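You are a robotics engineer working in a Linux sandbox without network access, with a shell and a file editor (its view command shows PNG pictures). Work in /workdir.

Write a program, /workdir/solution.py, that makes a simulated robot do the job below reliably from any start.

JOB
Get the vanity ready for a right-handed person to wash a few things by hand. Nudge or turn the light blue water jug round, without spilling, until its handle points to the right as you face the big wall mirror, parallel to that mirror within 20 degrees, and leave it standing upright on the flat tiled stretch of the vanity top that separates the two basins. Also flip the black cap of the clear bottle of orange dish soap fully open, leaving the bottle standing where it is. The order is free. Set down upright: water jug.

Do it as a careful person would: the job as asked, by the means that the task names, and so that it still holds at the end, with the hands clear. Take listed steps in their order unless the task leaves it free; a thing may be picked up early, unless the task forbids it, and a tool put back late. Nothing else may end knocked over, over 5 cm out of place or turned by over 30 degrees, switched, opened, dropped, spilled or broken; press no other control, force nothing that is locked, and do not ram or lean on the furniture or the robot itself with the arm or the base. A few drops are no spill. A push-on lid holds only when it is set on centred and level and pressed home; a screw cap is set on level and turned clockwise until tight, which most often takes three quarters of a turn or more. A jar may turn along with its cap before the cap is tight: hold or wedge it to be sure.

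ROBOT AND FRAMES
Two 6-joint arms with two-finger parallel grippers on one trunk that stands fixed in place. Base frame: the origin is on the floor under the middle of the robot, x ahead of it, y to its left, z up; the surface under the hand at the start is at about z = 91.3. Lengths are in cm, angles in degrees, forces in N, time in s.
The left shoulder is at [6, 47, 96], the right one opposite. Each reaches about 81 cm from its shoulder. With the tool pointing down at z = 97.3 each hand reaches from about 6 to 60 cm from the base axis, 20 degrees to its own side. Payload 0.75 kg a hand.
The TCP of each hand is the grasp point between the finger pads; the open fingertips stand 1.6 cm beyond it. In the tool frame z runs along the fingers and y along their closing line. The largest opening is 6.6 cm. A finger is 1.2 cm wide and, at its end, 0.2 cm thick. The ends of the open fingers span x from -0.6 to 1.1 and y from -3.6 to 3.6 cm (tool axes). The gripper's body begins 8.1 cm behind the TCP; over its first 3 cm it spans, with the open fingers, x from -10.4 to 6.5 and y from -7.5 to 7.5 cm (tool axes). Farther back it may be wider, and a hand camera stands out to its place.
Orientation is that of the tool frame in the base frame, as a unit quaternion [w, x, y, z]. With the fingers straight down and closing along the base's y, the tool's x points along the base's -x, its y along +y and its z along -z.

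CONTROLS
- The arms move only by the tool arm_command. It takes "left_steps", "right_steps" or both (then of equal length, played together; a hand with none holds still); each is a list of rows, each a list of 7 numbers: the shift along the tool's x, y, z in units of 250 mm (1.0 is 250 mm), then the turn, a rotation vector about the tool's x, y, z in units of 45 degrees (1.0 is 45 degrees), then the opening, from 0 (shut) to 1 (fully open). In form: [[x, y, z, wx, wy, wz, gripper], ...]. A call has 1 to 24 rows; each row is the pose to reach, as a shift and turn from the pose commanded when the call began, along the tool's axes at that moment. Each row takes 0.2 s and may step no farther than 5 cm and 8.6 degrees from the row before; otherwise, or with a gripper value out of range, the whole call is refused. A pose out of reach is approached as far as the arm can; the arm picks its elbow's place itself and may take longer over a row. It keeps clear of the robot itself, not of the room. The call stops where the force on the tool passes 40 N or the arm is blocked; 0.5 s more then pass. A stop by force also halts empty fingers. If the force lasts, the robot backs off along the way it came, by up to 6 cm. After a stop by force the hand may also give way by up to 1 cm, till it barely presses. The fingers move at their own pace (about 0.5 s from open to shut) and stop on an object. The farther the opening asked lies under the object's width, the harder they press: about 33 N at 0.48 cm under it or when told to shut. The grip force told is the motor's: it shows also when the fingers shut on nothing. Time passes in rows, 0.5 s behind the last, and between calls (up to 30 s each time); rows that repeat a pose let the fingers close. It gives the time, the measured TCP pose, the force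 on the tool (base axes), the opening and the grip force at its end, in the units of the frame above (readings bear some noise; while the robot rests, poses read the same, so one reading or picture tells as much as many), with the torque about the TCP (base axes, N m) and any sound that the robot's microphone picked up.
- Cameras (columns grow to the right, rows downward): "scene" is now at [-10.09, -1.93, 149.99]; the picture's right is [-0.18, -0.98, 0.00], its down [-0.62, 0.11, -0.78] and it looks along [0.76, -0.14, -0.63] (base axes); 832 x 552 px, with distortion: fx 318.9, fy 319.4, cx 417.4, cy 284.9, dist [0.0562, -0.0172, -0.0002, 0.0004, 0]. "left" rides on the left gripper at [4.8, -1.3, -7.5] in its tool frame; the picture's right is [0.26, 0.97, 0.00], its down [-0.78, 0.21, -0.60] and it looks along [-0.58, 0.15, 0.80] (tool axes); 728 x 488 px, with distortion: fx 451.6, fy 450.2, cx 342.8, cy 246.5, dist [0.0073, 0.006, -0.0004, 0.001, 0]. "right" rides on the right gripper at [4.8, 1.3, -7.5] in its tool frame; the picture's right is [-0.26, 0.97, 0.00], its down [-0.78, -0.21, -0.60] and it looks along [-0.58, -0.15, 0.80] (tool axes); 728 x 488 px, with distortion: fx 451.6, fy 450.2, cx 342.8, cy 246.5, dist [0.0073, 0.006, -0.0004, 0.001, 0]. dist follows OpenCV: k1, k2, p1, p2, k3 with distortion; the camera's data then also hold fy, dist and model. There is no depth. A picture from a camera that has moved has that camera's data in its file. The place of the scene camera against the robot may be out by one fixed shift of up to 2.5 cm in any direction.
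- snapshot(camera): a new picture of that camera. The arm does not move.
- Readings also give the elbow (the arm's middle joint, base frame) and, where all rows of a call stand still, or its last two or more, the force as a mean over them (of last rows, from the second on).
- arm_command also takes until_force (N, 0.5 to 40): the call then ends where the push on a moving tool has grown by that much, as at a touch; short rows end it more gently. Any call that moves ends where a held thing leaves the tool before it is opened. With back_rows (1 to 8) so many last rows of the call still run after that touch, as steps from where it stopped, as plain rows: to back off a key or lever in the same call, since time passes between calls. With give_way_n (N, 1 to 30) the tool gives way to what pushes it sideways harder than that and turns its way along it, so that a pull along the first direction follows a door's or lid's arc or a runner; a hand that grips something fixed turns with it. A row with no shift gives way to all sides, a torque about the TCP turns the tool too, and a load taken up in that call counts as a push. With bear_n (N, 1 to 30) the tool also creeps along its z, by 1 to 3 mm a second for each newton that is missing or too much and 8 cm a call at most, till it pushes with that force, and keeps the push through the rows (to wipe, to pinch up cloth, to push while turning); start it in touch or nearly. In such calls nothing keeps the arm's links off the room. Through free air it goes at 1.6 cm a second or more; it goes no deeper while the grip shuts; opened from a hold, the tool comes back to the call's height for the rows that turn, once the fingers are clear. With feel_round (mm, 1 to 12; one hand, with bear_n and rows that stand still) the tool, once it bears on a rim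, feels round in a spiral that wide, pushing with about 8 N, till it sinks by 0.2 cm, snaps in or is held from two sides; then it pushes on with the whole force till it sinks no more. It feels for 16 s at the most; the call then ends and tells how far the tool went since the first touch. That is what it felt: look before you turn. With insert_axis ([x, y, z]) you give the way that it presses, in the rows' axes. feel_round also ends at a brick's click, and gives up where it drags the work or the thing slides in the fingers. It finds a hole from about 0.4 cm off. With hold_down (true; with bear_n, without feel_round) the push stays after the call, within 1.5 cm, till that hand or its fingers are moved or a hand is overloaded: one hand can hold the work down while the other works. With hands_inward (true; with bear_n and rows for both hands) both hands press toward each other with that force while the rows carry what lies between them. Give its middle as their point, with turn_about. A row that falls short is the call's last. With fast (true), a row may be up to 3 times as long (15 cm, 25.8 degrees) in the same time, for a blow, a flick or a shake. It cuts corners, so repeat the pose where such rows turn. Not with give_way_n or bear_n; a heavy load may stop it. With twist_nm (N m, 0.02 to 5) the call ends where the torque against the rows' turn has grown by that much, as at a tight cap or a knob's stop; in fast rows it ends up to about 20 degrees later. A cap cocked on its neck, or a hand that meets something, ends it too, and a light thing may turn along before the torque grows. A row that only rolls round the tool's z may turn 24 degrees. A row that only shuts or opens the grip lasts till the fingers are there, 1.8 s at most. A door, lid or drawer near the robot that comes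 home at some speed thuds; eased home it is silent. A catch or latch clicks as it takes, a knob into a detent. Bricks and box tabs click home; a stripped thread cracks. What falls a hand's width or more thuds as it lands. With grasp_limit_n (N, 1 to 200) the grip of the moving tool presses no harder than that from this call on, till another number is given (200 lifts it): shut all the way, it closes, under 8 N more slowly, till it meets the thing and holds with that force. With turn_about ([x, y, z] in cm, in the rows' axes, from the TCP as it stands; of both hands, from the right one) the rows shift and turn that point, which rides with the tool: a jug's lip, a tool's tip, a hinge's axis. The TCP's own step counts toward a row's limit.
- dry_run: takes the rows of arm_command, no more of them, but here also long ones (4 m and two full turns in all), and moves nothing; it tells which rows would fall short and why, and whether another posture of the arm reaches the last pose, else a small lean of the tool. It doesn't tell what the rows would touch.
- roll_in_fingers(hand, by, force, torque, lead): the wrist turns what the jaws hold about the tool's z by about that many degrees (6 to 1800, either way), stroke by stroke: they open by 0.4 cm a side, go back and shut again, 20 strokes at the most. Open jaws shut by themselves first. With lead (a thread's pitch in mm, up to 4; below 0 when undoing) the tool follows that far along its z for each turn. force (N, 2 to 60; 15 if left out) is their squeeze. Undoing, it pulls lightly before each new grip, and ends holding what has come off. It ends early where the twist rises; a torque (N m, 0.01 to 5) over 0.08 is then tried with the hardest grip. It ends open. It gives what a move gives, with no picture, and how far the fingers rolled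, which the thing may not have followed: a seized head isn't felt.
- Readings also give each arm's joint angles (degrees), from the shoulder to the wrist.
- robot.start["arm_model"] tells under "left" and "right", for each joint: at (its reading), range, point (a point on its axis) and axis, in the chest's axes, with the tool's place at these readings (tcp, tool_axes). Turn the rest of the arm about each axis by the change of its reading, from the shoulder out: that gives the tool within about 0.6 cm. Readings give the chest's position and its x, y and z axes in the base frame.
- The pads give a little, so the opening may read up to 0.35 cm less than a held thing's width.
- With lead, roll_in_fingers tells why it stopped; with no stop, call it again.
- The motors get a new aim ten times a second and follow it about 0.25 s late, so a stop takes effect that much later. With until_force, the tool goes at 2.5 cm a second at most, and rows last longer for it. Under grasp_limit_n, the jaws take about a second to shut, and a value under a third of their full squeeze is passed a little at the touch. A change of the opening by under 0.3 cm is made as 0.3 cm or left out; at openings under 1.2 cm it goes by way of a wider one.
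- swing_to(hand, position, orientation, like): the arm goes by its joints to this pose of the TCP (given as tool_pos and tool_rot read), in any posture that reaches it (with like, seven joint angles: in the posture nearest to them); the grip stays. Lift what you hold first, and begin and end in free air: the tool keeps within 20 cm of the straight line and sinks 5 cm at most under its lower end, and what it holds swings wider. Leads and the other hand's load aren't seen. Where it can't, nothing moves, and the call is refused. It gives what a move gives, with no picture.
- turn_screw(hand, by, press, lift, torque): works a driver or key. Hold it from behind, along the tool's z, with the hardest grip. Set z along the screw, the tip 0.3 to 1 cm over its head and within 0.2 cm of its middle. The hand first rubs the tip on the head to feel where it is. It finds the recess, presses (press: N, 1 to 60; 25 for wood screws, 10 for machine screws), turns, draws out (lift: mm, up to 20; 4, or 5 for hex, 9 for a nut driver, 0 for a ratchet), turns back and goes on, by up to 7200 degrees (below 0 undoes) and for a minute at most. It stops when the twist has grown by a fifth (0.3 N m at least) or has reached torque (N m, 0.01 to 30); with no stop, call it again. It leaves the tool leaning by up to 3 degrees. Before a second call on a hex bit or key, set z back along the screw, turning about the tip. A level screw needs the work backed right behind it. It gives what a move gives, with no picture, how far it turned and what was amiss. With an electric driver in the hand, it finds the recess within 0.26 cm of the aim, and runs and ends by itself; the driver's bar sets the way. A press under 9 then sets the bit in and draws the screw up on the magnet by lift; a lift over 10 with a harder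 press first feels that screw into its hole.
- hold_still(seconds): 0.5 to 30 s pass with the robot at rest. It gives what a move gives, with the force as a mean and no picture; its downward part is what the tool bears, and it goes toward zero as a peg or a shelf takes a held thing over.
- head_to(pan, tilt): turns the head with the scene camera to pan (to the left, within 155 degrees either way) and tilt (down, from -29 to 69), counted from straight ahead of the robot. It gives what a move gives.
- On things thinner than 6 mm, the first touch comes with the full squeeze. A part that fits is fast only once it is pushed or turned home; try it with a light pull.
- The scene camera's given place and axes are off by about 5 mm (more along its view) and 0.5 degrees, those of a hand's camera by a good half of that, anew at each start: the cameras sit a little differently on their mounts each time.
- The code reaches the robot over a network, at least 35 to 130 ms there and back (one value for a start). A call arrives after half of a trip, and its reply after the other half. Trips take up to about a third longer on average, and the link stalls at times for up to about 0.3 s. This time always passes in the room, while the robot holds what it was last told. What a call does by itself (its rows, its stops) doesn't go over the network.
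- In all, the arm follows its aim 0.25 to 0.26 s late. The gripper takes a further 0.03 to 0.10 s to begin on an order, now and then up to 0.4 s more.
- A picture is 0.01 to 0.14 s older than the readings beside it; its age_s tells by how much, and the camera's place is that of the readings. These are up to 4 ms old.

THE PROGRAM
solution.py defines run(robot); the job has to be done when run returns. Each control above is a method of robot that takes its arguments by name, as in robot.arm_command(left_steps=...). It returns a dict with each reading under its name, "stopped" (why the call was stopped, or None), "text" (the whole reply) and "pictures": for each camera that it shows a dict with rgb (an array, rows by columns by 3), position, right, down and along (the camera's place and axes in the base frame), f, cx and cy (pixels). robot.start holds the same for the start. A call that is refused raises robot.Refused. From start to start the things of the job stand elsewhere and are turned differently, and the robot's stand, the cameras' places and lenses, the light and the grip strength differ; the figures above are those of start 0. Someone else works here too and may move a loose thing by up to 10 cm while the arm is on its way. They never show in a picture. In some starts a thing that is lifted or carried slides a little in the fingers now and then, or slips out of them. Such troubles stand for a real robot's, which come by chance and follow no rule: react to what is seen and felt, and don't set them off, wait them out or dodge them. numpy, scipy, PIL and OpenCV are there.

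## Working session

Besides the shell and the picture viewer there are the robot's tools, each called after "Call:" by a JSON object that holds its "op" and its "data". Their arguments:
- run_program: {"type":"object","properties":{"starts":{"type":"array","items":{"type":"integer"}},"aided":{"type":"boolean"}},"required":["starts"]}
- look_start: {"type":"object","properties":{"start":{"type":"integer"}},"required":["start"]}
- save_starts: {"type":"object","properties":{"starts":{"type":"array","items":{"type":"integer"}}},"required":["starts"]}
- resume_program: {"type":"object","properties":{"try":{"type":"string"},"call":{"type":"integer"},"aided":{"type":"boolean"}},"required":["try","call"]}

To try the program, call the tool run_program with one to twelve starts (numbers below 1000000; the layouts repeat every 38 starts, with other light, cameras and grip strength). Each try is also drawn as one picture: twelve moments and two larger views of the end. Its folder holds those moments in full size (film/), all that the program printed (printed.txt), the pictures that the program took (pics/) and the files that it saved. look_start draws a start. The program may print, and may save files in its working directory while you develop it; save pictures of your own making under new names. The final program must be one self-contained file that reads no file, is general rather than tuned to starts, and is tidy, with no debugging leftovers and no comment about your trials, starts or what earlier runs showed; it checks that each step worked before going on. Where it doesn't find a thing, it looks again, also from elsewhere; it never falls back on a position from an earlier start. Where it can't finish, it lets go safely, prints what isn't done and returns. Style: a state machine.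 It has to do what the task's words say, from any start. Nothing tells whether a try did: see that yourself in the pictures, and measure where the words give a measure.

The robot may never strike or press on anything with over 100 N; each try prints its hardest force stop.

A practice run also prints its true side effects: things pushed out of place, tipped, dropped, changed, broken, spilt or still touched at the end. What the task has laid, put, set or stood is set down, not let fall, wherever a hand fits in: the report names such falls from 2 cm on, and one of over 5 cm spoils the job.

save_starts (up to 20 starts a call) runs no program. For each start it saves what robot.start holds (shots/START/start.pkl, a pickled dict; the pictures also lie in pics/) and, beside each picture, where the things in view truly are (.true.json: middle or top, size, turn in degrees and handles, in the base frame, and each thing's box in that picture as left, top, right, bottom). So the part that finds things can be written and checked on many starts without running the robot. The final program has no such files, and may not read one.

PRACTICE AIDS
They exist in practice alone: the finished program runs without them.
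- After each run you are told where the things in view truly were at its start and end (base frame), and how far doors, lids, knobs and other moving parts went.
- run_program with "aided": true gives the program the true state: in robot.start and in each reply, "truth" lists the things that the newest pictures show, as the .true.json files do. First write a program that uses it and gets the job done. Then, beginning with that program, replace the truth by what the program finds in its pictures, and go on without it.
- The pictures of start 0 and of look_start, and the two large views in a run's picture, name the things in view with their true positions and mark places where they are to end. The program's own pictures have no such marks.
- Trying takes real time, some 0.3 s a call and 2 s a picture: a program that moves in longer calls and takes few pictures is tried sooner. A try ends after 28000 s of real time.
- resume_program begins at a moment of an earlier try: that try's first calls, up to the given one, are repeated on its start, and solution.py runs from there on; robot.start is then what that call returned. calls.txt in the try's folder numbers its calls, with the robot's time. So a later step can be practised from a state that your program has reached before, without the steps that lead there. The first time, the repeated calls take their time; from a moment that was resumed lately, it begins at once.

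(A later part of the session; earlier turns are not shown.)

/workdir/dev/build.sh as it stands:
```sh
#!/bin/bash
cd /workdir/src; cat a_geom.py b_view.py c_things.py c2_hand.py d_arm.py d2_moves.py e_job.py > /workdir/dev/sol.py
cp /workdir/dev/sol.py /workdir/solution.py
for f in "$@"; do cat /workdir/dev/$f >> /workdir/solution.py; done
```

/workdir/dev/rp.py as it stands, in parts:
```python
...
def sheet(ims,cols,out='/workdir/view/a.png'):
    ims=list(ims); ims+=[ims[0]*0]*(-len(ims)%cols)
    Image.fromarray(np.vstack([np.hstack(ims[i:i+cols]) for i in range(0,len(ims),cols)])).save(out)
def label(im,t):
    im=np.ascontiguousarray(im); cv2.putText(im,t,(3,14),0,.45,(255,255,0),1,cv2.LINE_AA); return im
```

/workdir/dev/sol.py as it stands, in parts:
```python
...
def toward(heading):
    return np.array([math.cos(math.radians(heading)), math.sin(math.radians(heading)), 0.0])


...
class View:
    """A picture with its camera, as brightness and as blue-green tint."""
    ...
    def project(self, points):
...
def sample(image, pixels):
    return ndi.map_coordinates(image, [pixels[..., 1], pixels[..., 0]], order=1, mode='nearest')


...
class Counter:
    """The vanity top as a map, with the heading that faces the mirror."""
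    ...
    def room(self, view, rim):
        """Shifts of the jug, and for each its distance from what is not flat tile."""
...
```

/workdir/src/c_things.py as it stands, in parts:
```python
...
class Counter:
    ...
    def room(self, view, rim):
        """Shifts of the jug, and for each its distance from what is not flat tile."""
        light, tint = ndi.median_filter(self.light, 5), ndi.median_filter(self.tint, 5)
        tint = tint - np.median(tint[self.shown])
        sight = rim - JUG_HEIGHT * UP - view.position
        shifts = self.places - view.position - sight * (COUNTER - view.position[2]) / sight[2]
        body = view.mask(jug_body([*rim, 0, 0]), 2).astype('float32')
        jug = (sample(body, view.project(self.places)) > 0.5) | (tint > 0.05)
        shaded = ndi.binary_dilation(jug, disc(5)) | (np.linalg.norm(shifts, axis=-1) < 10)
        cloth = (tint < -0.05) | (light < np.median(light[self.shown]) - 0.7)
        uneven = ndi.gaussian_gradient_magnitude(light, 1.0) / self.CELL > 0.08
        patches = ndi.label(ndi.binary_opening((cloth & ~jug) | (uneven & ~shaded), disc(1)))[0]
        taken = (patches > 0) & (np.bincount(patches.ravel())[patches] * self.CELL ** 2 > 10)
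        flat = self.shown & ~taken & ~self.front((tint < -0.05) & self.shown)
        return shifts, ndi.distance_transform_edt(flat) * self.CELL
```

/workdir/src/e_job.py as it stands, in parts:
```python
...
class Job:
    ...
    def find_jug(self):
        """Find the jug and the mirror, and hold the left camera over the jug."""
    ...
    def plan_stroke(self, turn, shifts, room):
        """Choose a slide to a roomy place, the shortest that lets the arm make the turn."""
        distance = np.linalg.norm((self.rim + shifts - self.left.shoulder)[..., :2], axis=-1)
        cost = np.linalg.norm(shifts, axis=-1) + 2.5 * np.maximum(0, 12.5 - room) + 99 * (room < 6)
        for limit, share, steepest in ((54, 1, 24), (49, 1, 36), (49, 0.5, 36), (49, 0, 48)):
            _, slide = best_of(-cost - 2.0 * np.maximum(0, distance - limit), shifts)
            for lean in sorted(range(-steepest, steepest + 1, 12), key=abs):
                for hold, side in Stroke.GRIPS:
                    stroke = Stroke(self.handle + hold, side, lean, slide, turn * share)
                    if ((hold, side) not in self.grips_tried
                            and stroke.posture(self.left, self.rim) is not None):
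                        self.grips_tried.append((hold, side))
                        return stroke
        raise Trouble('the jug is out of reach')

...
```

```bash
cd /workdir/dev; cat rm.py; cat > rm2.py <<'E'
from rp import *
import json
ims=[]
for n in eval(sys.argv[1]):
    s=pickle.load(open(f'/workdir/shots/{n}/start.pkl','rb')); v=View(s['pictures']['scene']); rim=find_jug(v); c=Counter(v); shifts,room=c.room(v,rim)
    T={t['name']:t for t in json.load(open(f'/workdir/shots/{n}/pics/000_scene.true.json'))['things']}
    j=T['water jug']; ax=np.array(j['centre'])-1.7*toward(j['yaw']); mid=np.array(T['dish soap bottle']['centre'])+[-5.8,25.2,0]
    px=v.project(c.places); rgb=np.stack([sample(s['pictures']['scene']['rgb'][...,k].astype(float),px) for k in range(3)],-1)
    rgb=(255*(rgb/rgb.max())**.7); rgb[room==0]=rgb[room==0]*[1,.55,.55]; rgb[room>12]=rgb[room>12]*[.7,1,.7]
    rel=(shifts+ax-mid)[...,:2]; edge=(np.abs(np.maximum(np.abs(rel[...,0])-24,np.abs(rel[...,1])-28))<.26); rgb[edge]=[0,0,255]; rgb[np.linalg.norm(shifts,axis=-1)<.8]=[255,255,0]
    ims.append(label(cv2.resize(rgb.astype('uint8')[::-1,::-1],None,fx=2.2,fy=2.2),str(n)))
sheet(ims,4)
E
python3 rm2.py "[35,4,9,29,10,13,36,14,22,0,16,27]"
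```

```text
from rp import *
import json
ims=[]
for n in eval(sys.argv[1]):
    s=pickle.load(open(f'/workdir/shots/{n}/start.pkl','rb')); v=View(s['pictures']['scene']); rim=find_jug(v); c=Counter(v)
    j={t['name']:t for t in json.load(open(f'/workdir/shots/{n}/pics/000_scene.true.json'))['things']}['water jug']
    sh,room=c.room(v,rim); px=v.project(c.places).astype('float32')
    im=cv2.remap(s['pictures']['scene']['rgb'],px[...,0],px[...,1],cv2.INTER_LINEAR); im=(255*(im/255.)**.7).astype('uint8')
    im[room==0]=im[room==0]*[1,.6,.6]; im[(room>=11)]=im[room>=11]*[.75,1,.75]
    k=np.unravel_index(np.linalg.norm(sh,axis=-1).argmin(),room.shape)
    im=cv2.resize(im,None,fx=3,fy=3,interpolation=cv2.INTER_LINEAR); cv2.circle(im,(int(k[1]*3+1),int(k[0]*3+1)),int(4.7*6),(255,255,0),1)
    ims.append(label(im[::-1,::-1],f'{n} {j["centre"]} room {room[k]:.1f}'))
sheet(ims,2)
```

View /workdir/view/a.png

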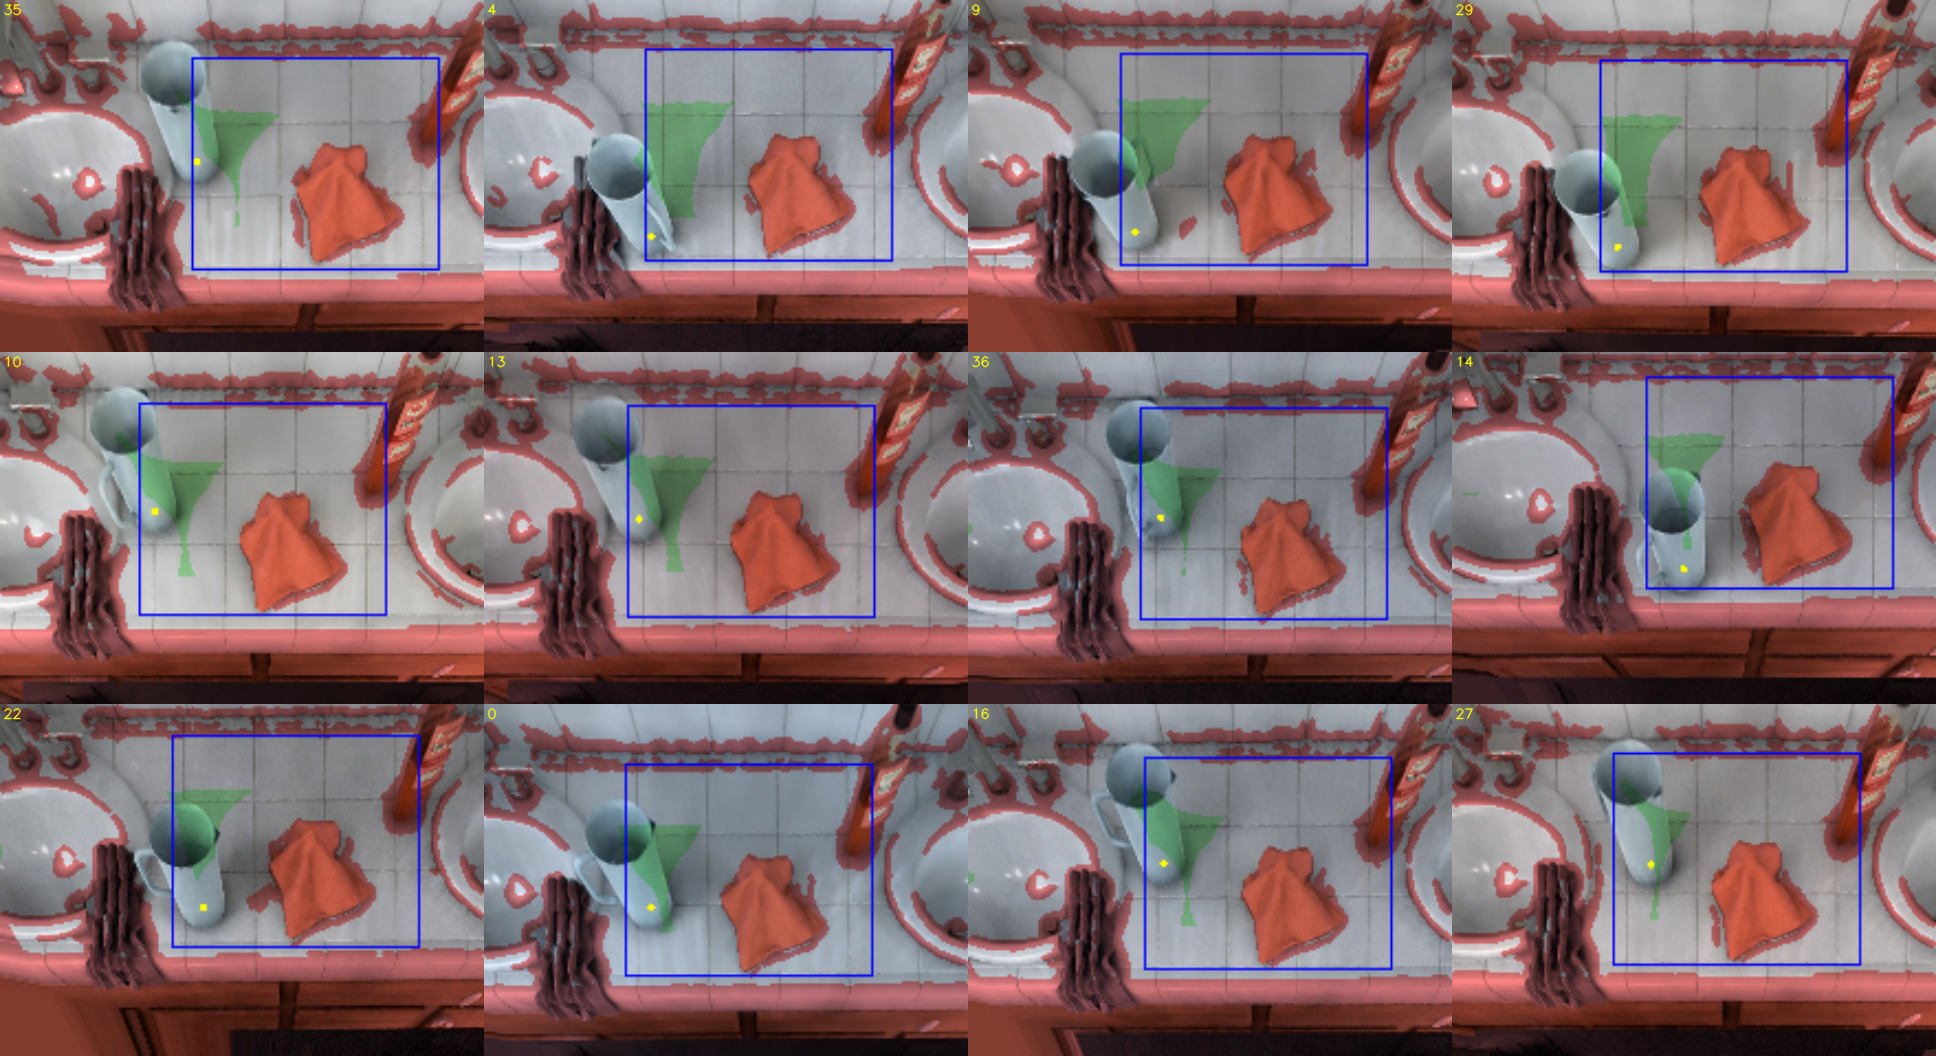

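```bash
cd /workdir/dev; sed -i 's/+ 2.5 \* np.maximum(0, 12.5 - room)/+ 6 * np.maximum(0, 13 - room)/' ../src/e_job.py; sed -i 's/\* self.CELL \*\* 2 > 10)/* self.CELL ** 2 > 25)/' ../src/c_things.py; bash build.sh w.py;  OMP_NUM_THREADS=1 python3 mock.py "[(n,) for n in range(38)]" short; python3 rm2.py "[35,4,9,29,10,13,36,14,22,0,16,27]"
```

```text
0:[-6. 20.]x1  1:[-9.  19.5]x1  2:[-11.5  19.5]x1  3:[-12.5  20. ]x1  4:[-11.   22.5]x1  5:[-13.5  19. ]x1  6:[-11.5  18. ]x1  7:[-7.5 17.5]x1  8:[-13.5  18. ]x1  9:[-11.   23.5]x1  10:[ 1.5 22.5]x1  11:[-13.5  18.5]x1  12:[-13.   18.5]x1  13:[-0.5 22.5]x1  14:[-11.5  18.5]x1  15:[-5. 18.]x1  16:[-12.  16.]x2  17:[-12.  18.]x1  18:[-11.5  19. ]x1  19:[-9. 19.]x1  20:[-13.   19.5]x1  21:[-12.   18.5]x1  22:[-15.  21.]x1  23:[-12.  20.]x1  24:[-11.5  20.5]x1  25:[-11.5  20.5]x1  26:[-12.5  17.5]x2  27:[-10.   19.5]x1  28:[-7. 18.]x1  29:[-13.  21.]x1  30:[-1.  18.5]x1  31:[-5.5 17. ]x1  32:[-11.   19.5]x2  33:[-7. 20.]x1  34:[-10.   20.5]x1  35:[ 2. 23.]x1  36:[ 0.5 20.5]x1  37:[-12.5  17.5]x1  
```

```bash
cd /workdir; ls; ls runs | tail -5; cat dev/build.sh; wc -l src/*.py
```

```text
dev
pics
runs
shots
solution.py
src
start0
view
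034_start578
034_start619
034_start651
034_start694
034_start720
#!/bin/bash
cd /workdir/src; cat a_geom.py b_view.py c_things.py c2_hand.py d_arm.py d2_moves.py e_job.py > /workdir/dev/sol.py
cp /workdir/dev/sol.py /workdir/solution.py
for f in "$@"; do cat /workdir/dev/$f >> /workdir/solution.py; done
  103 src/a_geom.py
  146 src/b_view.py
   63 src/c2_hand.py
  177 src/c_things.py
  104 src/d2_moves.py
  184 src/d_arm.py
  264 src/e_job.py
 1041 total
```

```bash
cd /workdir; cat src/a_geom.py src/b_view.py src/c_things.py
```

```text
"""Turn the water jug's handle to the right and flip the soap bottle's cap open.

The left hand takes the jug by its rim and turns it where it stands. The right
hand slips a fingertip between the cap's collar and the lid's tab, twists the
lid out of its catch and pushes it over. Every step is checked in pictures.

Lengths are in cm and angles in degrees; places are in the base frame.
"""
import enum
import itertools
import math

import cv2
import numpy as np
from scipy import ndimage as ndi
from scipy.optimize import least_squares

UP = np.array([0.0, 0.0, 1.0])
HEADINGS = np.arange(-180.0, 180.0)
COUNTER = 91.3

# The gripper, in the tool frame.
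OPENING = 6.6
HALF_OPEN = 3.2
TIP_LOW = np.array([-0.25, 0.0, 1.6])    # fingertip corner away from the camera
TIP_HIGH = np.array([0.8, 0.0, 1.6])     # fingertip corner on the camera's side
WRIST = np.array([0.0, 0.0, -20.0])

# The jug, from the middle of its rim, with the handle along x.
JUG_HEIGHT, JUG_RIM, JUG_FOOT = 14.1, 5.45, 4.7
JUG_HANDLE = [(5.0, -2.4), (9.1, -2.9), (9.1, -9.6), (4.8, -10.6)]

# The cap, from the middle of its collar's top, with the hinge along x.
CAP_HEIGHT = 19.0
HINGE = np.array([1.25, 0.0, 0.1])
LID_AJAR, LID_OPEN = 15.0, 150.0
LID_ANGLES = (0, 30, 60, 90, 120, 150)

EASY_STRETCH, MAX_STRETCH = 56.5, 59.3      # from the shoulder to the wrist
STRAIGHT_ELBOW = 24.0   # the least angle that the elbow is asked to take
WRIST_SEEDS = np.array([[0, 50, -140], [0, 50, 0], [0, 50, 140], [110, 35, -30]])
MAX_TRIES = 12


class Trouble(Exception):
    """A step did not go as it should."""


# ---------------------------------------------------------------- geometry

def unit(v):
    return np.asarray(v, float) / np.linalg.norm(v)


def wrap(degrees):
    return (degrees + 180.0) % 360.0 - 180.0


def toward(heading):
    return np.array([math.cos(math.radians(heading)), math.sin(math.radians(heading)), 0.0])


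def heading_of(v):
    return math.degrees(math.atan2(v[1], v[0]))


def rotation(vector):
    """The matrix of a rotation vector in degrees."""
    return cv2.Rodrigues(np.radians(np.asarray(vector, float)))[0]


def rotation_vector(matrix):
    return np.degrees(cv2.Rodrigues(matrix)[0].ravel())


def orthonormal(columns):
    u, _, v = np.linalg.svd(np.array(columns, float).T)
    return u @ v


def tool_frame(heading, lean, roll=0.0):
    """Fingers down, leaned toward the heading, then rolled about their own axis."""
    return (rotation(heading * UP) @ rotation([0, -lean, 0])
            @ np.diag([-1.0, 1.0, -1.0]) @ rotation(roll * UP))


def between(start, end, step, turn):
    """Poses from behind start up to end, at most step and turn apart."""
    shift, spin = end[0] - start[0], rotation_vector(start[1].T @ end[1])
    n = max(1, math.ceil(np.linalg.norm(shift) / step), math.ceil(np.linalg.norm(spin) / turn))
    return [(start[0] + shift * k / n, start[1] @ rotation(spin * k / n)) for k in range(1, n + 1)]


def circle(radius, z, n=40):
    a = np.arange(n) * 2 * np.pi / n
    return np.c_[radius * np.cos(a), radius * np.sin(a), np.full(n, float(z))]


def grid(xs, ys, z):
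    x, y = np.meshgrid(xs, ys, indexing='ij')
    return np.stack([x, y, np.full(x.shape, float(z))], -1)


# ---------------------------------------------------------------- pictures

class View:
    """A picture with its camera, as brightness and as blue-green tint."""

    def __init__(self, picture):
        self.position = np.array(picture['position'], float)
        self.axes = orthonormal([picture['right'], picture['down'], picture['along']])
        self.focal = np.array([picture['f'], picture.get('fy', picture['f'])])
        self.centre = np.array([picture['cx'], picture['cy']])
        self.dist = np.array(picture.get('dist', [0] * 5), float)
        rgb = picture['rgb'].astype('float32')
        self.light = ndi.gaussian_filter(np.log(rgb.mean(2) + 15), 0.8)
        self.tint = np.log(cv2.GaussianBlur(rgb, (0, 0), 1.2) + 20) @ np.float32([-1, 1.3, -0.3])
        self.usable = np.ones(self.light.shape, 'uint8')

    def project(self, points):
        local = (np.asarray(points, float) - self.position) @ self.axes
        depth = np.maximum(local[..., 2], 0.1)
        x, y = local[..., 0] / depth, local[..., 1] / depth
        k1, k2, p1, p2, k3 = self.dist
        r2 = np.minimum(x * x + y * y, 3.0)
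        k = 1 + r2 * (k1 + r2 * (k2 + r2 * k3))
        bent = [x * k + 2 * p1 * x * y + p2 * (r2 + 2 * x * x),
                y * k + 2 * p2 * x * y + p1 * (r2 + 2 * y * y)]
        return np.stack(bent, -1) * self.focal + self.centre

    def ray(self, pixel):
        flat = (np.asarray(pixel, float) - self.centre) / self.focal
        x, y = cv2.undistortPoints(flat.reshape(1, 1, 2), np.eye(3), self.dist).ravel()
        return self.axes @ [x, y, 1.0]

    def shows(self, pixels):
        return ndi.map_coordinates(self.usable, [pixels[..., 1], pixels[..., 0]], order=0) > 0

    def mask(self, parts, margin=0):
        """The pixels that these convex bodies cover."""
        return filled([self.project(part) for part in parts], self.light.shape, margin)


def filled(pixel_sets, shape, margin=0):
    mask = np.zeros(shape, 'uint8')
    for pixels in pixel_sets:
        cv2.fillConvexPoly(mask, cv2.convexHull(pixels.round().astype('int32')), 1)
    return cv2.dilate(mask, disc(margin))


def disc(radius):
    return cv2.getStructuringElement(cv2.MORPH_ELLIPSE, (2 * radius + 1, 2 * radius + 1))


def sample(image, pixels):
    return ndi.map_coordinates(image, [pixels[..., 1], pixels[..., 0]], order=1, mode='nearest')


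def contrast(view, image, places, inner, outer):
    """For each place, how much higher the image is at the outer points than at the inner."""
    means, seen = [], True
    for offsets in (outer, inner):
        pixels = view.project(places[..., None, :] + offsets)
        shown = view.shows(pixels)
        means.append((sample(image, pixels) * shown).sum(-1) / np.maximum(shown.sum(-1), 1))
        seen = seen & (shown.mean(-1) > 0.25)
    return (means[0] - means[1]) * seen


def best_of(score, places):
    index = np.unravel_index(score.argmax(), score.shape)
    return score[index], places[index]


def find_edges(image, pixels, normals, reach):
    """The steepest rise along each normal within reach: where it is and how high."""
    offsets = np.arange(-reach - 1, reach + 1.01, 0.25)
    values = sample(image, pixels[:, None] + offsets[:, None] * normals[:, None])
    rise, offsets = values[:, 8:] - values[:, :-8], offsets[4:-4]
    best = (rise * np.exp(-0.5 * (offsets / (1.5 * reach)) ** 2)).argmax(1)
    return pixels + offsets[best, None] * normals, rise[np.arange(len(pixels)), best]


def outline(view, parts):
    """Points on the joint silhouette of convex bodies, as mixes of their corners, and normals."""
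    corners = [view.project(part) for part in parts]
    hulls = [cv2.convexHull(c.astype('float32'), returnPoints=False).ravel() for c in corners]
    shapes = [c[h].astype('float32') for c, h in zip(corners, hulls)]
    firsts = np.cumsum([0] + [len(part) for part in parts])
    mixes, normals = [], []
    for k, (pixels, hull) in enumerate(zip(corners, hulls)):
        others = shapes[:k] + shapes[k + 1:]
        for i, j in zip(hull, np.roll(hull, -1)):
            side = pixels[j] - pixels[i]
            normal = np.array([side[1], -side[0]]) / max(np.linalg.norm(side), 1e-9)
            n = int(np.clip(np.linalg.norm(side) / 3, 1, 30))
            for t in (np.arange(n) + 0.5) / n:
                point = tuple(float(v) for v in pixels[i] + t * side)
                if all(cv2.pointPolygonTest(other, point, True) < -2 for other in others):
                    mix = np.zeros(firsts[-1])
                    mix[firsts[k] + i], mix[firsts[k] + j] = 1 - t, t
                    mixes.append(mix)
                    normals.append(normal * np.sign(normal @ (pixels[i] - pixels.mean(0))))
    return np.array(mixes), np.array(normals)


def fit_outline(view, image, model, guess, spread, reaches, step, slack):
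    """Fit a model's silhouette to edges where the image rises outward by about step.

    Gives the model's parameters, the share of its outline on such edges, and that outline's length.
    """
    guess = x = np.array(guess, float)
    for reach in reaches:
        parts = model(x)
        mixes, normals = outline(view, parts)
        pixels = view.project(mixes @ np.vstack(parts))
        edges, rise = find_edges(image, pixels, normals, reach)
        shown = view.shows(pixels) & view.shows(edges)
        weight = np.clip(rise / step - 0.3, 0, 1) * shown

        def misses(x):
            return ((view.project(mixes @ np.vstack(model(x))) - edges) * normals).sum(1)

        def residuals(x):
            miss, scale = weight * misses(x), max(slack / 2, reach / 5)
            return np.r_[np.sign(miss) * scale * np.sqrt(np.log1p((miss / scale) ** 2)),
                         (x - guess) / spread]

        x = least_squares(residuals, x, x_scale=spread, max_nfev=25).x
    on_edge = (np.abs(misses(x)) < slack) & (weight > 0.3)
    length = max(shown.sum(), 0.35 * len(shown))
    return x, on_edge.sum() / length, length


def bearing(view, image, body, centre, points):
    """How plainly (up to 1) a part sticks out of a round body, and in which heading."""
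    headings = np.arange(-180.0, 180.0, 2.0)
    pixels = view.project(np.array([points @ rotation(h * UP).T for h in headings]) + centre)
    covered = view.mask(body, 1)
    shown = view.shows(pixels) & (sample(covered.astype('float32'), pixels) < 0.5)
    if not shown.any() or not covered.any():
        return 0.0, 0.0
    values = sample(image, pixels)
    inside, outside = np.median(image[covered > 0]), np.median(values[shown])
    likeness = np.clip(2 * (values - outside) / (inside - outside + 1e-9) - 1, -1, 1)
    score = ndi.gaussian_filter1d((likeness * shown).mean(1), 1.0, mode='wrap')
    return score.max(), headings[score.argmax()]


# ---------------------------------------------------------------- the things in pictures

def jug_body(x):
    """The jug's body for its rim's middle and two angles of tilt."""
    body = np.vstack([circle(JUG_RIM, 0), circle(JUG_FOOT, -JUG_HEIGHT)])
    return [body @ rotation([x[3], x[4], 0]).T + x[:3]]


def find_jug(view, near=None, reach=12.0):
    """The middle of the jug's rim, or None. Without near, all of the counter is searched."""
    if near is None:
        places = grid(np.arange(15, 80, 1.5), np.arange(-40, 60, 1.5), COUNTER + JUG_HEIGHT)
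    else:
        places = near + grid(*[np.linspace(-reach, reach, 33)] * 2, 0)
    inner = np.vstack([circle(JUG_RIM - 0.7, 0, 24), circle(JUG_FOOT - 0.7, -10, 12)])
    outer = np.vstack([circle(JUG_RIM + 1.0, 0, 24), circle(JUG_FOOT + 2.5, -JUG_HEIGHT, 12)])
    bluish = np.maximum(view.tint, np.percentile(view.tint, 35))
    score, place = best_of(contrast(view, -bluish, places, inner, outer), places)
    if score < 0.025:
        return None
    per_cm = view.focal[0] / np.linalg.norm(place - view.position)
    reaches = [max(2, round(per_cm * cm)) for cm in (1.5, 1.1, 0.8, 0.4, 0.2)]
    x, share, _ = fit_outline(view, -bluish, jug_body, [*place, 0, 0], [5, 5, 0.5, 3, 3],
                              reaches, 0.04, max(1.5, 0.12 * per_cm))
    return x[:3] if share > 0.45 else None


def find_handle(*sights):
    """The handle's heading from the (view, rim) that shows it best, or None."""
    bar = np.vstack([np.linspace(a, b, 8) for a, b in zip(JUG_HANDLE, JUG_HANDLE[1:])])
    points = np.array([[r, side, z] for r, z in bar for side in (-0.4, 0, 0.4)])
    plain, heading = max(bearing(view, view.tint, jug_body([*rim, 0, 0]), rim, points)
                         for view, rim in sights)
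    return heading if plain > 0.12 else None


def find_bottle(view):
    """The place of the cap of the upright bottle with orange soap, or None."""
    def upright(sideways, heights):
        return [across * s + UP * (h - CAP_HEIGHT) for s in sideways for h in heights]

    places = grid(np.arange(20, 85, 0.5), np.arange(-75, 25, 0.5), COUNTER + CAP_HEIGHT)
    across = toward(-100)
    orange = contrast(view, view.tint, places, upright((-1.5, 0, 1.5), (1, 2.5, 4, 6, 8, 10)),
                      upright((-6, 6), (1, 4, 8)) + upright((-2, 0, 2), (-5, -3.5, 15)))
    black = contrast(view, view.light, places, upright((-0.7, 0, 0.7), (18, 18.7, 19.4)),
                     upright((-3, 3), (17.5, 18.5, 19.5)) + upright((-1, 1), (15, 22)))
    score, place = best_of(np.clip(orange, 0, 0.4) * np.clip(black, 0, 1.2), places)
    return place if score > 0.04 else None


def cap_parts(view, x):
    """Collar, lid and tab for the cap's place, two angles of tilt, heading and lid angle.

    Seen steeply, the collar's glossy side is bright, and only its top counts.
    """
    steep = unit(view.position - x[:3])[2] > 0.8
    collar = np.vstack([circle(1.45, -0.1 if steep else -1.76), circle(1.45, -0.07), circle(1.38, 0)])
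    lid = np.vstack([circle(1.05, 0.05), circle(1.05, 0.64), circle(0.9, 0.79)])
    tab = np.array(list(itertools.product((-1.53, -0.8), (-0.41, 0.41), (0.44, 0.68))))
    swing = rotation([0, x[6], 0])
    frame = rotation([x[3], x[4], 0]) @ rotation(x[5] * UP)
    parts = [collar] + [(part - HINGE) @ swing.T + HINGE for part in (lid, tab)]
    return [part @ frame.T + x[:3] for part in parts]


def scan_cap(view, near, heading, lid, reach):
    """The place within reach of near where the picture is most like the dark cap, and how like."""
    light = np.where(view.usable, view.light, np.median(view.light[view.usable > 0]) - 0.3)
    light = light.astype('float32')
    rows, columns = np.indices(light.shape)
    distance = np.linalg.norm(near - view.position)
    middle = view.project(near)
    far = np.hypot(columns - middle[0], rows - middle[1]) > view.focal[0] * reach / distance
    best = (-1.0, near)
    for shift in np.linspace(-1, 1, 7) * min(reach, 0.3 * distance):
        place = near + shift * unit(near - view.position)
        parts = cap_parts(view, [*place, 0, 0, heading, lid])
        shapes = [view.project(part) - middle for part in parts]
        half = int(min(max(np.abs(shape).max() for shape in shapes), 250) * 1.2) + 6
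        body = filled([shape + half for shape in shapes], (2 * half + 1, 2 * half + 1))
        band = disc(max(2, round(0.25 * view.focal[0] / (distance + shift))))
        around, border = cv2.dilate(body, band) - body, body - cv2.erode(body, band)
        kernel = around / around.sum() - (border / border.sum() + body / body.sum()) / 2
        score = cv2.filter2D(light, -1, kernel.astype('float32'), borderType=cv2.BORDER_REPLICATE)
        score[far] = -1.0
        row, column = np.unravel_index(score.argmax(), score.shape)
        if score[row, column] > best[0]:
            depth = (place - view.position) @ view.axes[:, 2]
            best = (score[row, column], view.position + depth * view.ray((column, row)))
    return best


def find_cap(view, near, hinge, lids, reach):
    """The cap's place and its lid's angle, or None. The fit starts from each of lids in turn."""
    fits = []
    for lid in lids:
        likeness, place = scan_cap(view, near, hinge, lid, reach)
        if likeness > 0.2:
            fits.append(fit_outline(view, view.light, lambda x: cap_parts(view, x),
                                    [*place, 0, 0, hinge, lid], [2, 2, 2, 1.5, 1.5, 5, 10],
                                    (12, 6, 3, 2), 0.25, 1.2))
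    fits = [fit for fit in fits if fit[1] > 0.5]
    if not fits:
        return None
    x = max(fits, key=lambda fit: (fit[1] - 0.35) * fit[2])[0]
    return x[:3], x[6]


def tab_gloss(view, cap):
    """For each heading of the hinge, how plainly the tab across from it shows its two glossy edges."""
    lines = grid(np.linspace(-1.36, -1.08, 10), np.outer((-1, 1), (0.28, 0.41, 0.54)).ravel(), 0.6)
    pixels = view.project(np.array([lines @ rotation(h * UP).T for h in HEADINGS]) + cap)
    inner, edge, outer = sample(view.light, pixels).mean(1).reshape(-1, 2, 3).T
    gloss = ndi.maximum_filter1d(edge - np.maximum(inner, outer), 3, mode='wrap')
    return np.sqrt(np.clip(gloss + 0.02, 0, 0.4).prod(0))


def find_hinge(gloss):
    """The heading at which the gloss stands well out from all others, or None."""
    plain, heading = best_of(gloss, HEADINGS)
    others = gloss[np.abs(wrap(HEADINGS - heading)) > 15]
    return heading if plain > 1.4 * others.max() + 0.05 else None


class Counter:
    """The vanity top as a map, with the heading that faces the mirror."""

    CELL = 0.5
    TRIM = 5.5      # the width of the raised edge over the wooden front

    def __init__(self, view):
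        self.places = grid(np.arange(10, 90, self.CELL), np.arange(-50, 60, self.CELL), COUNTER)
        pixels = view.project(self.places)
        self.shown = view.shows(pixels)
        self.light, self.tint = sample(view.light, pixels), sample(view.tint, pixels)
        self.facing = self.find_facing()

    def lines(self, heading):
        """For each cell, the number of the line across this heading that it lies on."""
        lines = (self.places @ toward(heading) / self.CELL).round().astype(int)
        return lines - lines.min()

    def find_facing(self):
        """The heading square to the long lines of the tiles, the front edge and the mirror."""
        slope = np.array(np.gradient(ndi.gaussian_filter(self.light, 1.0)))[:, self.shown]

        def sharpness(heading):
            rises = np.bincount(self.lines(heading)[self.shown], toward(heading)[:2] @ slope)
            return (rises ** 2).sum()

        return max(np.arange(-44.0, 45.0), key=sharpness)

    def front(self, wooden):
        """The cells up to the end of the raised front edge."""
        lines = self.lines(self.facing)
        share = np.bincount(lines.ravel(), wooden.ravel()) / (np.bincount(lines.ravel()) + 1)
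        edge = max(np.flatnonzero(share[:len(share) // 2] > 0.5), default=0)
        return lines <= edge + self.TRIM / self.CELL

    def room(self, view, rim):
        """Shifts of the jug, and for each its distance from what is not flat tile."""
        light, tint = ndi.median_filter(self.light, 5), ndi.median_filter(self.tint, 5)
        tint = tint - np.median(tint[self.shown])
        sight = rim - JUG_HEIGHT * UP - view.position
        shifts = self.places - view.position - sight * (COUNTER - view.position[2]) / sight[2]
        body = view.mask(jug_body([*rim, 0, 0]), 2).astype('float32')
        jug = (sample(body, view.project(self.places)) > 0.5) | (tint > 0.05)
        shaded = ndi.binary_dilation(jug, disc(5)) | (np.linalg.norm(shifts, axis=-1) < 10)
        cloth = (tint < -0.05) | (light < np.median(light[self.shown]) - 0.7)
        uneven = ndi.gaussian_gradient_magnitude(light, 1.0) / self.CELL > 0.08
        patches = ndi.label(ndi.binary_opening((cloth & ~jug) | (uneven & ~shaded), disc(1)))[0]
        taken = (patches > 0) & (np.bincount(patches.ravel())[patches] * self.CELL ** 2 > 25)
        flat = self.shown & ~taken & ~self.front((tint < -0.05) & self.shown)
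        return shifts, ndi.distance_transform_edt(flat) * self.CELL
```

```bash
cd /workdir; cat src/c2_hand.py src/d_arm.py src/d2_moves.py
```

```text
class HandCamera:
    """A hand's camera. Where it truly sits is told by where the fingertips show."""

    def __init__(self, picture, tool, width):
        view = View(picture)
        self.position = tool[1].T @ (view.position - tool[0])
        self.axes = tool[1].T @ view.axes
        self.certainty = 0.0
        self.view(picture, tool, width)

    def view(self, picture, tool, width):
        """The picture as taken at this pose of the tool, with the fingers masked."""
        view, (place, frame) = View(picture), tool
        view.position, view.axes = place + frame @ self.position, frame @ self.axes
        if self.certainty < 0.9 and width > OPENING - 0.2:
            self.calibrate(view, place, frame, width)
            view.position = place + frame @ self.position
        fingers = [np.array([[x + dx * back, side * (width / 2 + y + dy * back), TIP_LOW[2] - back]
                             for back in (0, 6) for y, dy in ((0, 0.05), (0.2, 0.42))
                             for x, dx in ((TIP_LOW[0], -0.37), (TIP_HIGH[0], 0.22))])
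                   for side in (-1, 1)]
        view.usable = 1 - view.mask([finger @ frame.T + place for finger in fingers], 6)
        return view

    def calibrate(self, view, place, frame, width):
        """Find the shift that lays the fingers' ends and lower edges on those in the picture."""
        points, normals = [], []
        for side in (-1, 1):
            low, high = (corner + [0, side * width / 2, 0] for corner in (TIP_LOW, TIP_HIGH))
            for along, span, outward in (([-0.368, 0.104 * side, -1], (0.2, 3), [-1, 0, 0]),
                                         (high - low, (0.15, 0.8), [0, 0, 1])):
                line = (low + np.outer(np.linspace(*span, 16), along)) @ frame.T + place
                pixels, beside = view.project(line), view.project(line + 0.1 * frame @ outward)
                normal = unit((pixels[-1] - pixels[0])[::-1] * [1, -1])
                points.append(line)
                normals += [normal * np.sign(normal @ (beside[0] - pixels[0]))] * 16
        points, normals = np.vstack(points), np.array(normals)
        shifts = np.mgrid[-1:1.01:0.06, -1:1.01:0.06, -1:1.01:0.2].reshape(3, -1).T @ view.axes.T
        pixels = view.project(points - shifts[:, None])
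        down, right = np.gradient(ndi.gaussian_filter(view.light, 2.0))
        rise = sample(right, pixels) * normals[:, 0] + sample(down, pixels) * normals[:, 1]
        shift = shifts[np.minimum(rise, 0.12).mean(1).argmax()]
        for reach in (5, 3, 2):
            edges, rise = find_edges(view.light, view.project(points - shift), normals, reach)

            def misses(shift):
                miss = ((view.project(points - shift) - edges) * normals).sum(1)
                return np.clip(rise / 0.3, 0, 1) * miss

            shift = least_squares(misses, shift, loss='soft_l1', f_scale=0.5).x
        certainty = ((np.abs(misses(shift)) < 1.2) & (rise > 0.1)).mean()
        if certainty > max(self.certainty, 0.6):
            self.position, self.certainty = self.position + frame.T @ shift, certainty

    def pose_at(self, position, frame):
        """The tool pose that puts the camera here."""
        return position - frame @ self.position, frame

    def pose_facing(self, target, distance, frame):
        """The tool pose from which the camera looks straight at the target."""
        return self.pose_at(target - distance * frame @ self.axes[:, 2], frame)


# ---------------------------------------------------------------- the arms

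class Arm:
    """One arm. Its joints come to rest short of their aims, so motions lead them by that lag."""

    def __init__(self, robot, side):
        self.robot, self.side = robot, side
        model = robot.start['arm_model'][side]
        chest, origin = np.array(robot.start['chest axes']).T, robot.start['chest position']
        self.moving = [i for i, axis in enumerate(model['axis']) if np.linalg.norm(axis) > 0.5]
        self.home = np.array(model['at'], float)[self.moving]
        self.limits = np.array(model['range'], float)[self.moving].T
        self.limits[0, 2] = STRAIGHT_ELBOW
        self.pivots = np.array(model['point'])[self.moving] @ chest.T + origin
        self.axes = [unit(chest @ model['axis'][i]) for i in self.moving]
        self.home_pose = chest @ model['tcp'] + origin, chest @ orthonormal(model['tool_axes'])
        self.shoulder = self.pivots[1]
        self.lag = {1: np.array([-0.1, -0.3, -0.45, -0.3, -0.1, -0.1]),
                    -1: np.array([0.1, 1.8, 0.65, 0.1, 0.5, 0.1])}
        self.opening = OPENING
        self.note(robot.start)
        self.aim = self.pose()
        self.camera = HandCamera(robot.start['pictures'][side], self.home_pose, self.width)

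    def note(self, reply):
        self.joints = np.array(reply[self.side + '_joint angles'], float)[self.moving]
        self.width = reply[self.side + '_grip_width']

    def forward(self, joints):
        """The tool's pose at these joint angles, and how it changes with them."""
        frame, shift, axes, pivots = np.eye(3), np.zeros(3), [], []
        for axis, pivot, change in zip(self.axes, self.pivots, joints - self.home):
            axes.append(frame @ axis)
            pivots.append(frame @ pivot + shift)
            frame = frame @ rotation(axis * change)
            shift = pivots[-1] - frame @ pivot
        place = frame @ self.home_pose[0] + shift
        jacobian = np.vstack([np.radians(np.cross(axes, place - pivots)).T, np.transpose(axes)])
        return (place, frame @ self.home_pose[1]), jacobian

    def pose(self, joints=None):
        return self.forward(self.joints if joints is None else joints)[0]

    def inverse(self, pose, joints):
        """The joint angles near these that come closest to the pose, and whether they reach it."""
        weight = np.array([1, 1, 1, 0.3, 0.3, 0.3])
        for _ in range(40):
            (place, frame), jacobian = self.forward(joints)
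            error = np.r_[pose[0] - place, rotation_vector(pose[1] @ frame.T)] * weight
            if np.linalg.norm(error) < 0.005:
                return joints, True
            jacobian = jacobian * weight[:, None]
            step = jacobian.T @ np.linalg.solve(jacobian @ jacobian.T + 1e-4 * np.eye(6), error)
            joints = np.clip(joints + step * min(1, 15 / np.abs(step).max()), *self.limits)
        return joints, False

    def stretch(self, pose):
        """How far the wrist is from the shoulder."""
        return np.linalg.norm(pose[0] + pose[1] @ WRIST - self.shoulder)

    def eased(self, pose, back=0.0):
        """The pose, drawn back along the fingers and leaned outward till it is within reach."""
        across = np.cross(toward(heading_of(pose[0] - self.shoulder)), UP)
        for lean in range(0, 60, 3):
            frame = rotation(across * lean) @ pose[1]
            place = pose[0] - back * frame[:, 2]
            if self.stretch((place, frame)) < MAX_STRETCH - 1:
                break
        return place, frame

    def posture(self, poses, bend=14):
        """Joint angles for the first pose from which all can be passed with a bent wrist, or None."""
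        if max(self.stretch(pose) for pose in poses) > MAX_STRETCH:
            return None
        waist = heading_of(poses[0][0] - self.shoulder)
        for wrist in sorted(WRIST_SEEDS, key=lambda wrist: np.abs(wrist - self.joints[3:]).sum()):
            path = [np.array([waist, 0.0, 90.0, *wrist])]
            for pose in poses:
                joints, reached = self.inverse(pose, path[-1])
                margin = np.minimum(joints - self.limits[0], self.limits[1] - joints).min()
                if not reached or margin < 5 or joints[4] < bend:
                    break
                path.append(joints)
            else:
                return path[1]
        return None

    def command(self, poses):
        """Send the tool through these poses, one row each. Trouble if the robot stops."""
        for first in range(0, len(poses), 24):
            place, frame = self.aim
            part = poses[first:first + 24]
            rows = [[*(frame.T @ (p - place) / 25), *(rotation_vector(frame.T @ f) / 45),
                     self.opening / OPENING] for p, f in part]
            reply = self.robot.arm_command(**{self.side + '_steps': np.array(rows).tolist()})
            self.note(reply)
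            self.aim = self.pose() if reply['stopped'] else part[-1]
            if reply['stopped']:
                raise Trouble('the %s arm stopped: %s' % (self.side, reply['stopped']))

    def drive(self, path, free=False):
        """Bring the joints themselves along this path. In free air their lag is measured anew."""
        start = self.joints
        passed, way = start.copy(), np.zeros(6, int)
        aims = self.inverse(self.aim, start)[0].copy()
        rows = [self.aim]
        for wanted in path:
            for j, change in enumerate(wanted - passed):
                if abs(change) > 0.08 or change * way[j] > 0:
                    way[j], passed[j] = np.sign(change), wanted[j]
                    aims[j] = wanted[j] - self.lag[way[j]][j]
            rows += between(rows[-1], self.pose(aims), 4.8, 8.3)
        self.command(rows[1:] + rows[-1:])
        for j in np.flatnonzero(way) if free else ():
            miss = self.joints[j] - aims[j] - self.lag[way[j]][j]
            if (self.joints[j] - start[j]) * way[j] > 0.15 or miss * way[j] < 0:
                self.lag[way[j]][j] += 0.5 * np.clip(miss, -1, 1)

    def follow(self, poses, free=False):
        """Bring the tool through these poses."""
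        path = [self.joints]
        for pose in poses:
            path.append(self.inverse(pose, path[-1])[0])
        self.drive(path[1:], free)

    def glide(self, pose, step=2.0, free=True):
        """Move in a straight line."""
        self.follow(between(self.pose(), pose, step, 5.0), free)

    def travel(self, joints):
        """Move by the joints through free air, with the shoulder raising the way to an arch."""
        start, first, last = self.joints, self.pose()[0], self.pose(joints)[0]
        n = max(2, math.ceil(np.abs(joints - start).max() / 6.5),
                math.ceil(np.linalg.norm(last - first) / 3))
        path = []
        for share in np.arange(1, n + 1) / n:
            path.append(start + (joints - start) * share)
            (place, _), jacobian = self.forward(path[-1])
            arch = first[2] + (last - first)[2] * share + min(n / 3, 3) * math.sin(math.pi * share)
            path[-1][1] += max(0, arch - place[2]) / jacobian[2, 1]
        self.drive(path)

    def reach(self, poses):
        """Travel to the first of these poses that the arm can take, with ease if possible."""
        for pose in sorted(poses, key=lambda pose: self.stretch(pose) > EASY_STRETCH):
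            joints = self.posture([pose])
            if joints is not None:
                return self.travel(joints)
        raise Trouble('the %s arm cannot reach that far' % self.side)

    def place(self, corner, target, frame, tolerance):
        """Bring a point of the tool to the target, in as many small moves as it takes."""
        for _ in range(6):
            place, now = self.pose()
            askew = np.linalg.norm(rotation_vector(now.T @ frame))
            if np.abs(place + now @ corner - target).max() < tolerance and askew < 3:
                return
            wanted = frame if askew > 1.5 else now
            self.glide((target - wanted @ corner, wanted), step=0.7)

    def grip(self, opening):
        """Set the fingers and give the width at which they come to rest."""
        self.opening = opening
        self.command([self.aim] * 5)
        return self.width

    def release(self):
        if self.opening == 0:
            self.grip(OPENING)

    def go_home(self):
        self.opening = OPENING
        self.travel(self.home)

    def retreat(self):
        """Draw the fingers back along themselves and up."""
        place, frame = self.pose()
        self.follow([self.eased((place + k * 0.7 * (UP - frame[:, 2]), frame)) for k in range(1, 7)])

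    def look(self):
        picture = self.robot.snapshot(camera=self.side)['pictures'][self.side]
        return self.camera.view(picture, self.pose(), self.width)


# ---------------------------------------------------------------- the motions

class Stroke:
    """A slide and then a turn of the jug, held by its wall at the heading `hold` from its axis."""

    PAD = np.array([0.2, 0.0, -1.2])     # the point of the tool that comes just under the rim
    GRIPS = list(itertools.product((90, -90, 70, -70, 110, -110, 50, -50, 130, -130), (90, -90)))

    def __init__(self, hold, side, lean, slide, turn):
        self.hold, self.side, self.lean, self.slide, self.turn = hold, side, lean, slide, turn

    def pose(self, rim, hold):
        frame = tool_frame(hold + self.side, self.lean)
        return rim + (JUG_RIM - 0.25) * toward(hold) - 0.3 * UP - frame @ self.PAD, frame

    def approach(self, arm, rim):
        """Poses from where the camera sees the whole rim, over and then down to the hold."""
        place, frame = self.pose(rim, self.hold)
        aside = -5 * toward(self.hold) - 3 * toward(self.hold + self.side)
        return ([arm.eased((place + share * aside, frame), 9) for share in (1, 0.75, 0.5, 0.25)]
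                + [arm.eased((place, frame), back) for back in range(9, 0, -1)] + [(place, frame)])

    def poses(self, rim, step=0.6, turn=4.5):
        slides = np.linspace(0, 1, 2 + int(np.linalg.norm(self.slide) / step))
        turns = np.linspace(0, self.turn, 2 + int(abs(self.turn) / turn))
        return ([self.pose(rim + k * self.slide, self.hold) for k in slides]
                + [self.pose(rim + self.slide, self.hold + angle) for angle in turns])

    def posture(self, arm, rim):
        poses = self.poses(rim, 5, 20)
        if max(arm.stretch(pose) for pose in poses) > MAX_STRETCH - 1:
            return None
        return arm.posture(self.approach(arm, rim)[:1] + poses)


class TipMove:
    """A move of the lower fingertip, held flat and pointing at the lid's hinge, more or less."""

    LEANS = SKEWS = ()
    TIP = None      # the point of the tool that the move guides

    def __init__(self, hinge, lid, skew, lean):
        self.lid, self.back, self.ahead = lid, toward(hinge), toward(hinge + skew)
        self.frame = tool_frame(hinge + skew, lean, 90)

    @classmethod
    def plan(cls, arm, cap, hinge, lid):
        """The first such move that the arm can make, and the joint angles to begin it with."""
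        for lean, skew in itertools.product(cls.LEANS, cls.SKEWS):
            move = cls(hinge, lid, skew, lean)
            poses = move.poses(cap)
            waiting = poses[0][0] - 3 * move.ahead + 2 * UP, move.frame
            joints = arm.posture([waiting] + poses[::6] + poses[-1:], 20)
            if joints is not None:
                return move, joints
        raise Trouble('the lid is out of reach')

    def pose(self, tip, twist=0):
        frame = self.frame @ rotation(twist * UP)
        return tip - frame @ self.TIP, frame

    def through(self, poses, step):
        return poses[:1] + [pose for a, b in zip(poses, poses[1:]) for pose in between(a, b, step, 5)]


class Pry(TipMove):
    """The tip goes into the gap under the tab and twists there, with one edge on the collar.

    It is pushed a little too far and then lowered: should it meet the tab's front,
    the bottle leans away and swings back as soon as the tip is level with the gap.
    """

    LEANS, SKEWS = (89, 85), (4, 8, 12, 0, 16, -4, 20, -10, 25, -20)
    TIP = TIP_LOW - [0, HALF_OPEN / 2 + 0.2, 0]

    def poses(self, cap):
        left = np.cross(UP, self.ahead)
        edge = cap + (-1.3 * self.back @ left - 0.62) * left
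        way = [(-2.1, 0.38, 0), *((-0.7, height, 0) for height in np.linspace(0.38, -0.35, 15)),
               (-0.7, -0.35, 60), (-0.6, 0.7, 60), (-2.6, 0.9, 60)]
        return self.through([self.pose(edge + along * self.ahead + height * UP, twist)
                             for along, height, twist in way], 0.15)


class Push(TipMove):
    """The tip goes in under the raised lid and round its hinge, a little past its stop.

    It spirals out from the lid's underside to the tab, so that it lifts the lid at
    first and has the longest lever where a push would most easily tip the bottle.
    """

    LEANS, SKEWS = (72, 76, 68), (15, 20, 25, 30, 35, -20, -30, -40)
    TIP = (TIP_LOW + TIP_HIGH) / 2 - [0, HALF_OPEN / 2 + 0.1, 0]

    def poses(self, cap):
        hinge = cap + HINGE[0] * self.back + HINGE[2] * UP
        angles = np.linspace(np.clip(self.lid - 25, 17, 90), LID_OPEN + 13, 14)
        arc = [hinge + radius * rotation(np.cross(UP, self.back) * angle) @ -self.back
               for angle, radius in zip(angles, np.interp(angles, (45, 80, 100), (1.5, 1.95, 2.5)))]
        front = cap - 2.4 * self.ahead + (arc[0] - cap)[2] * UP
        away = arc[-1] + 1.5 * UP - 0.7 * self.ahead
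        return self.through([self.pose(tip) for tip in [front, *arc, arc[-1], away]], 0.17)
```

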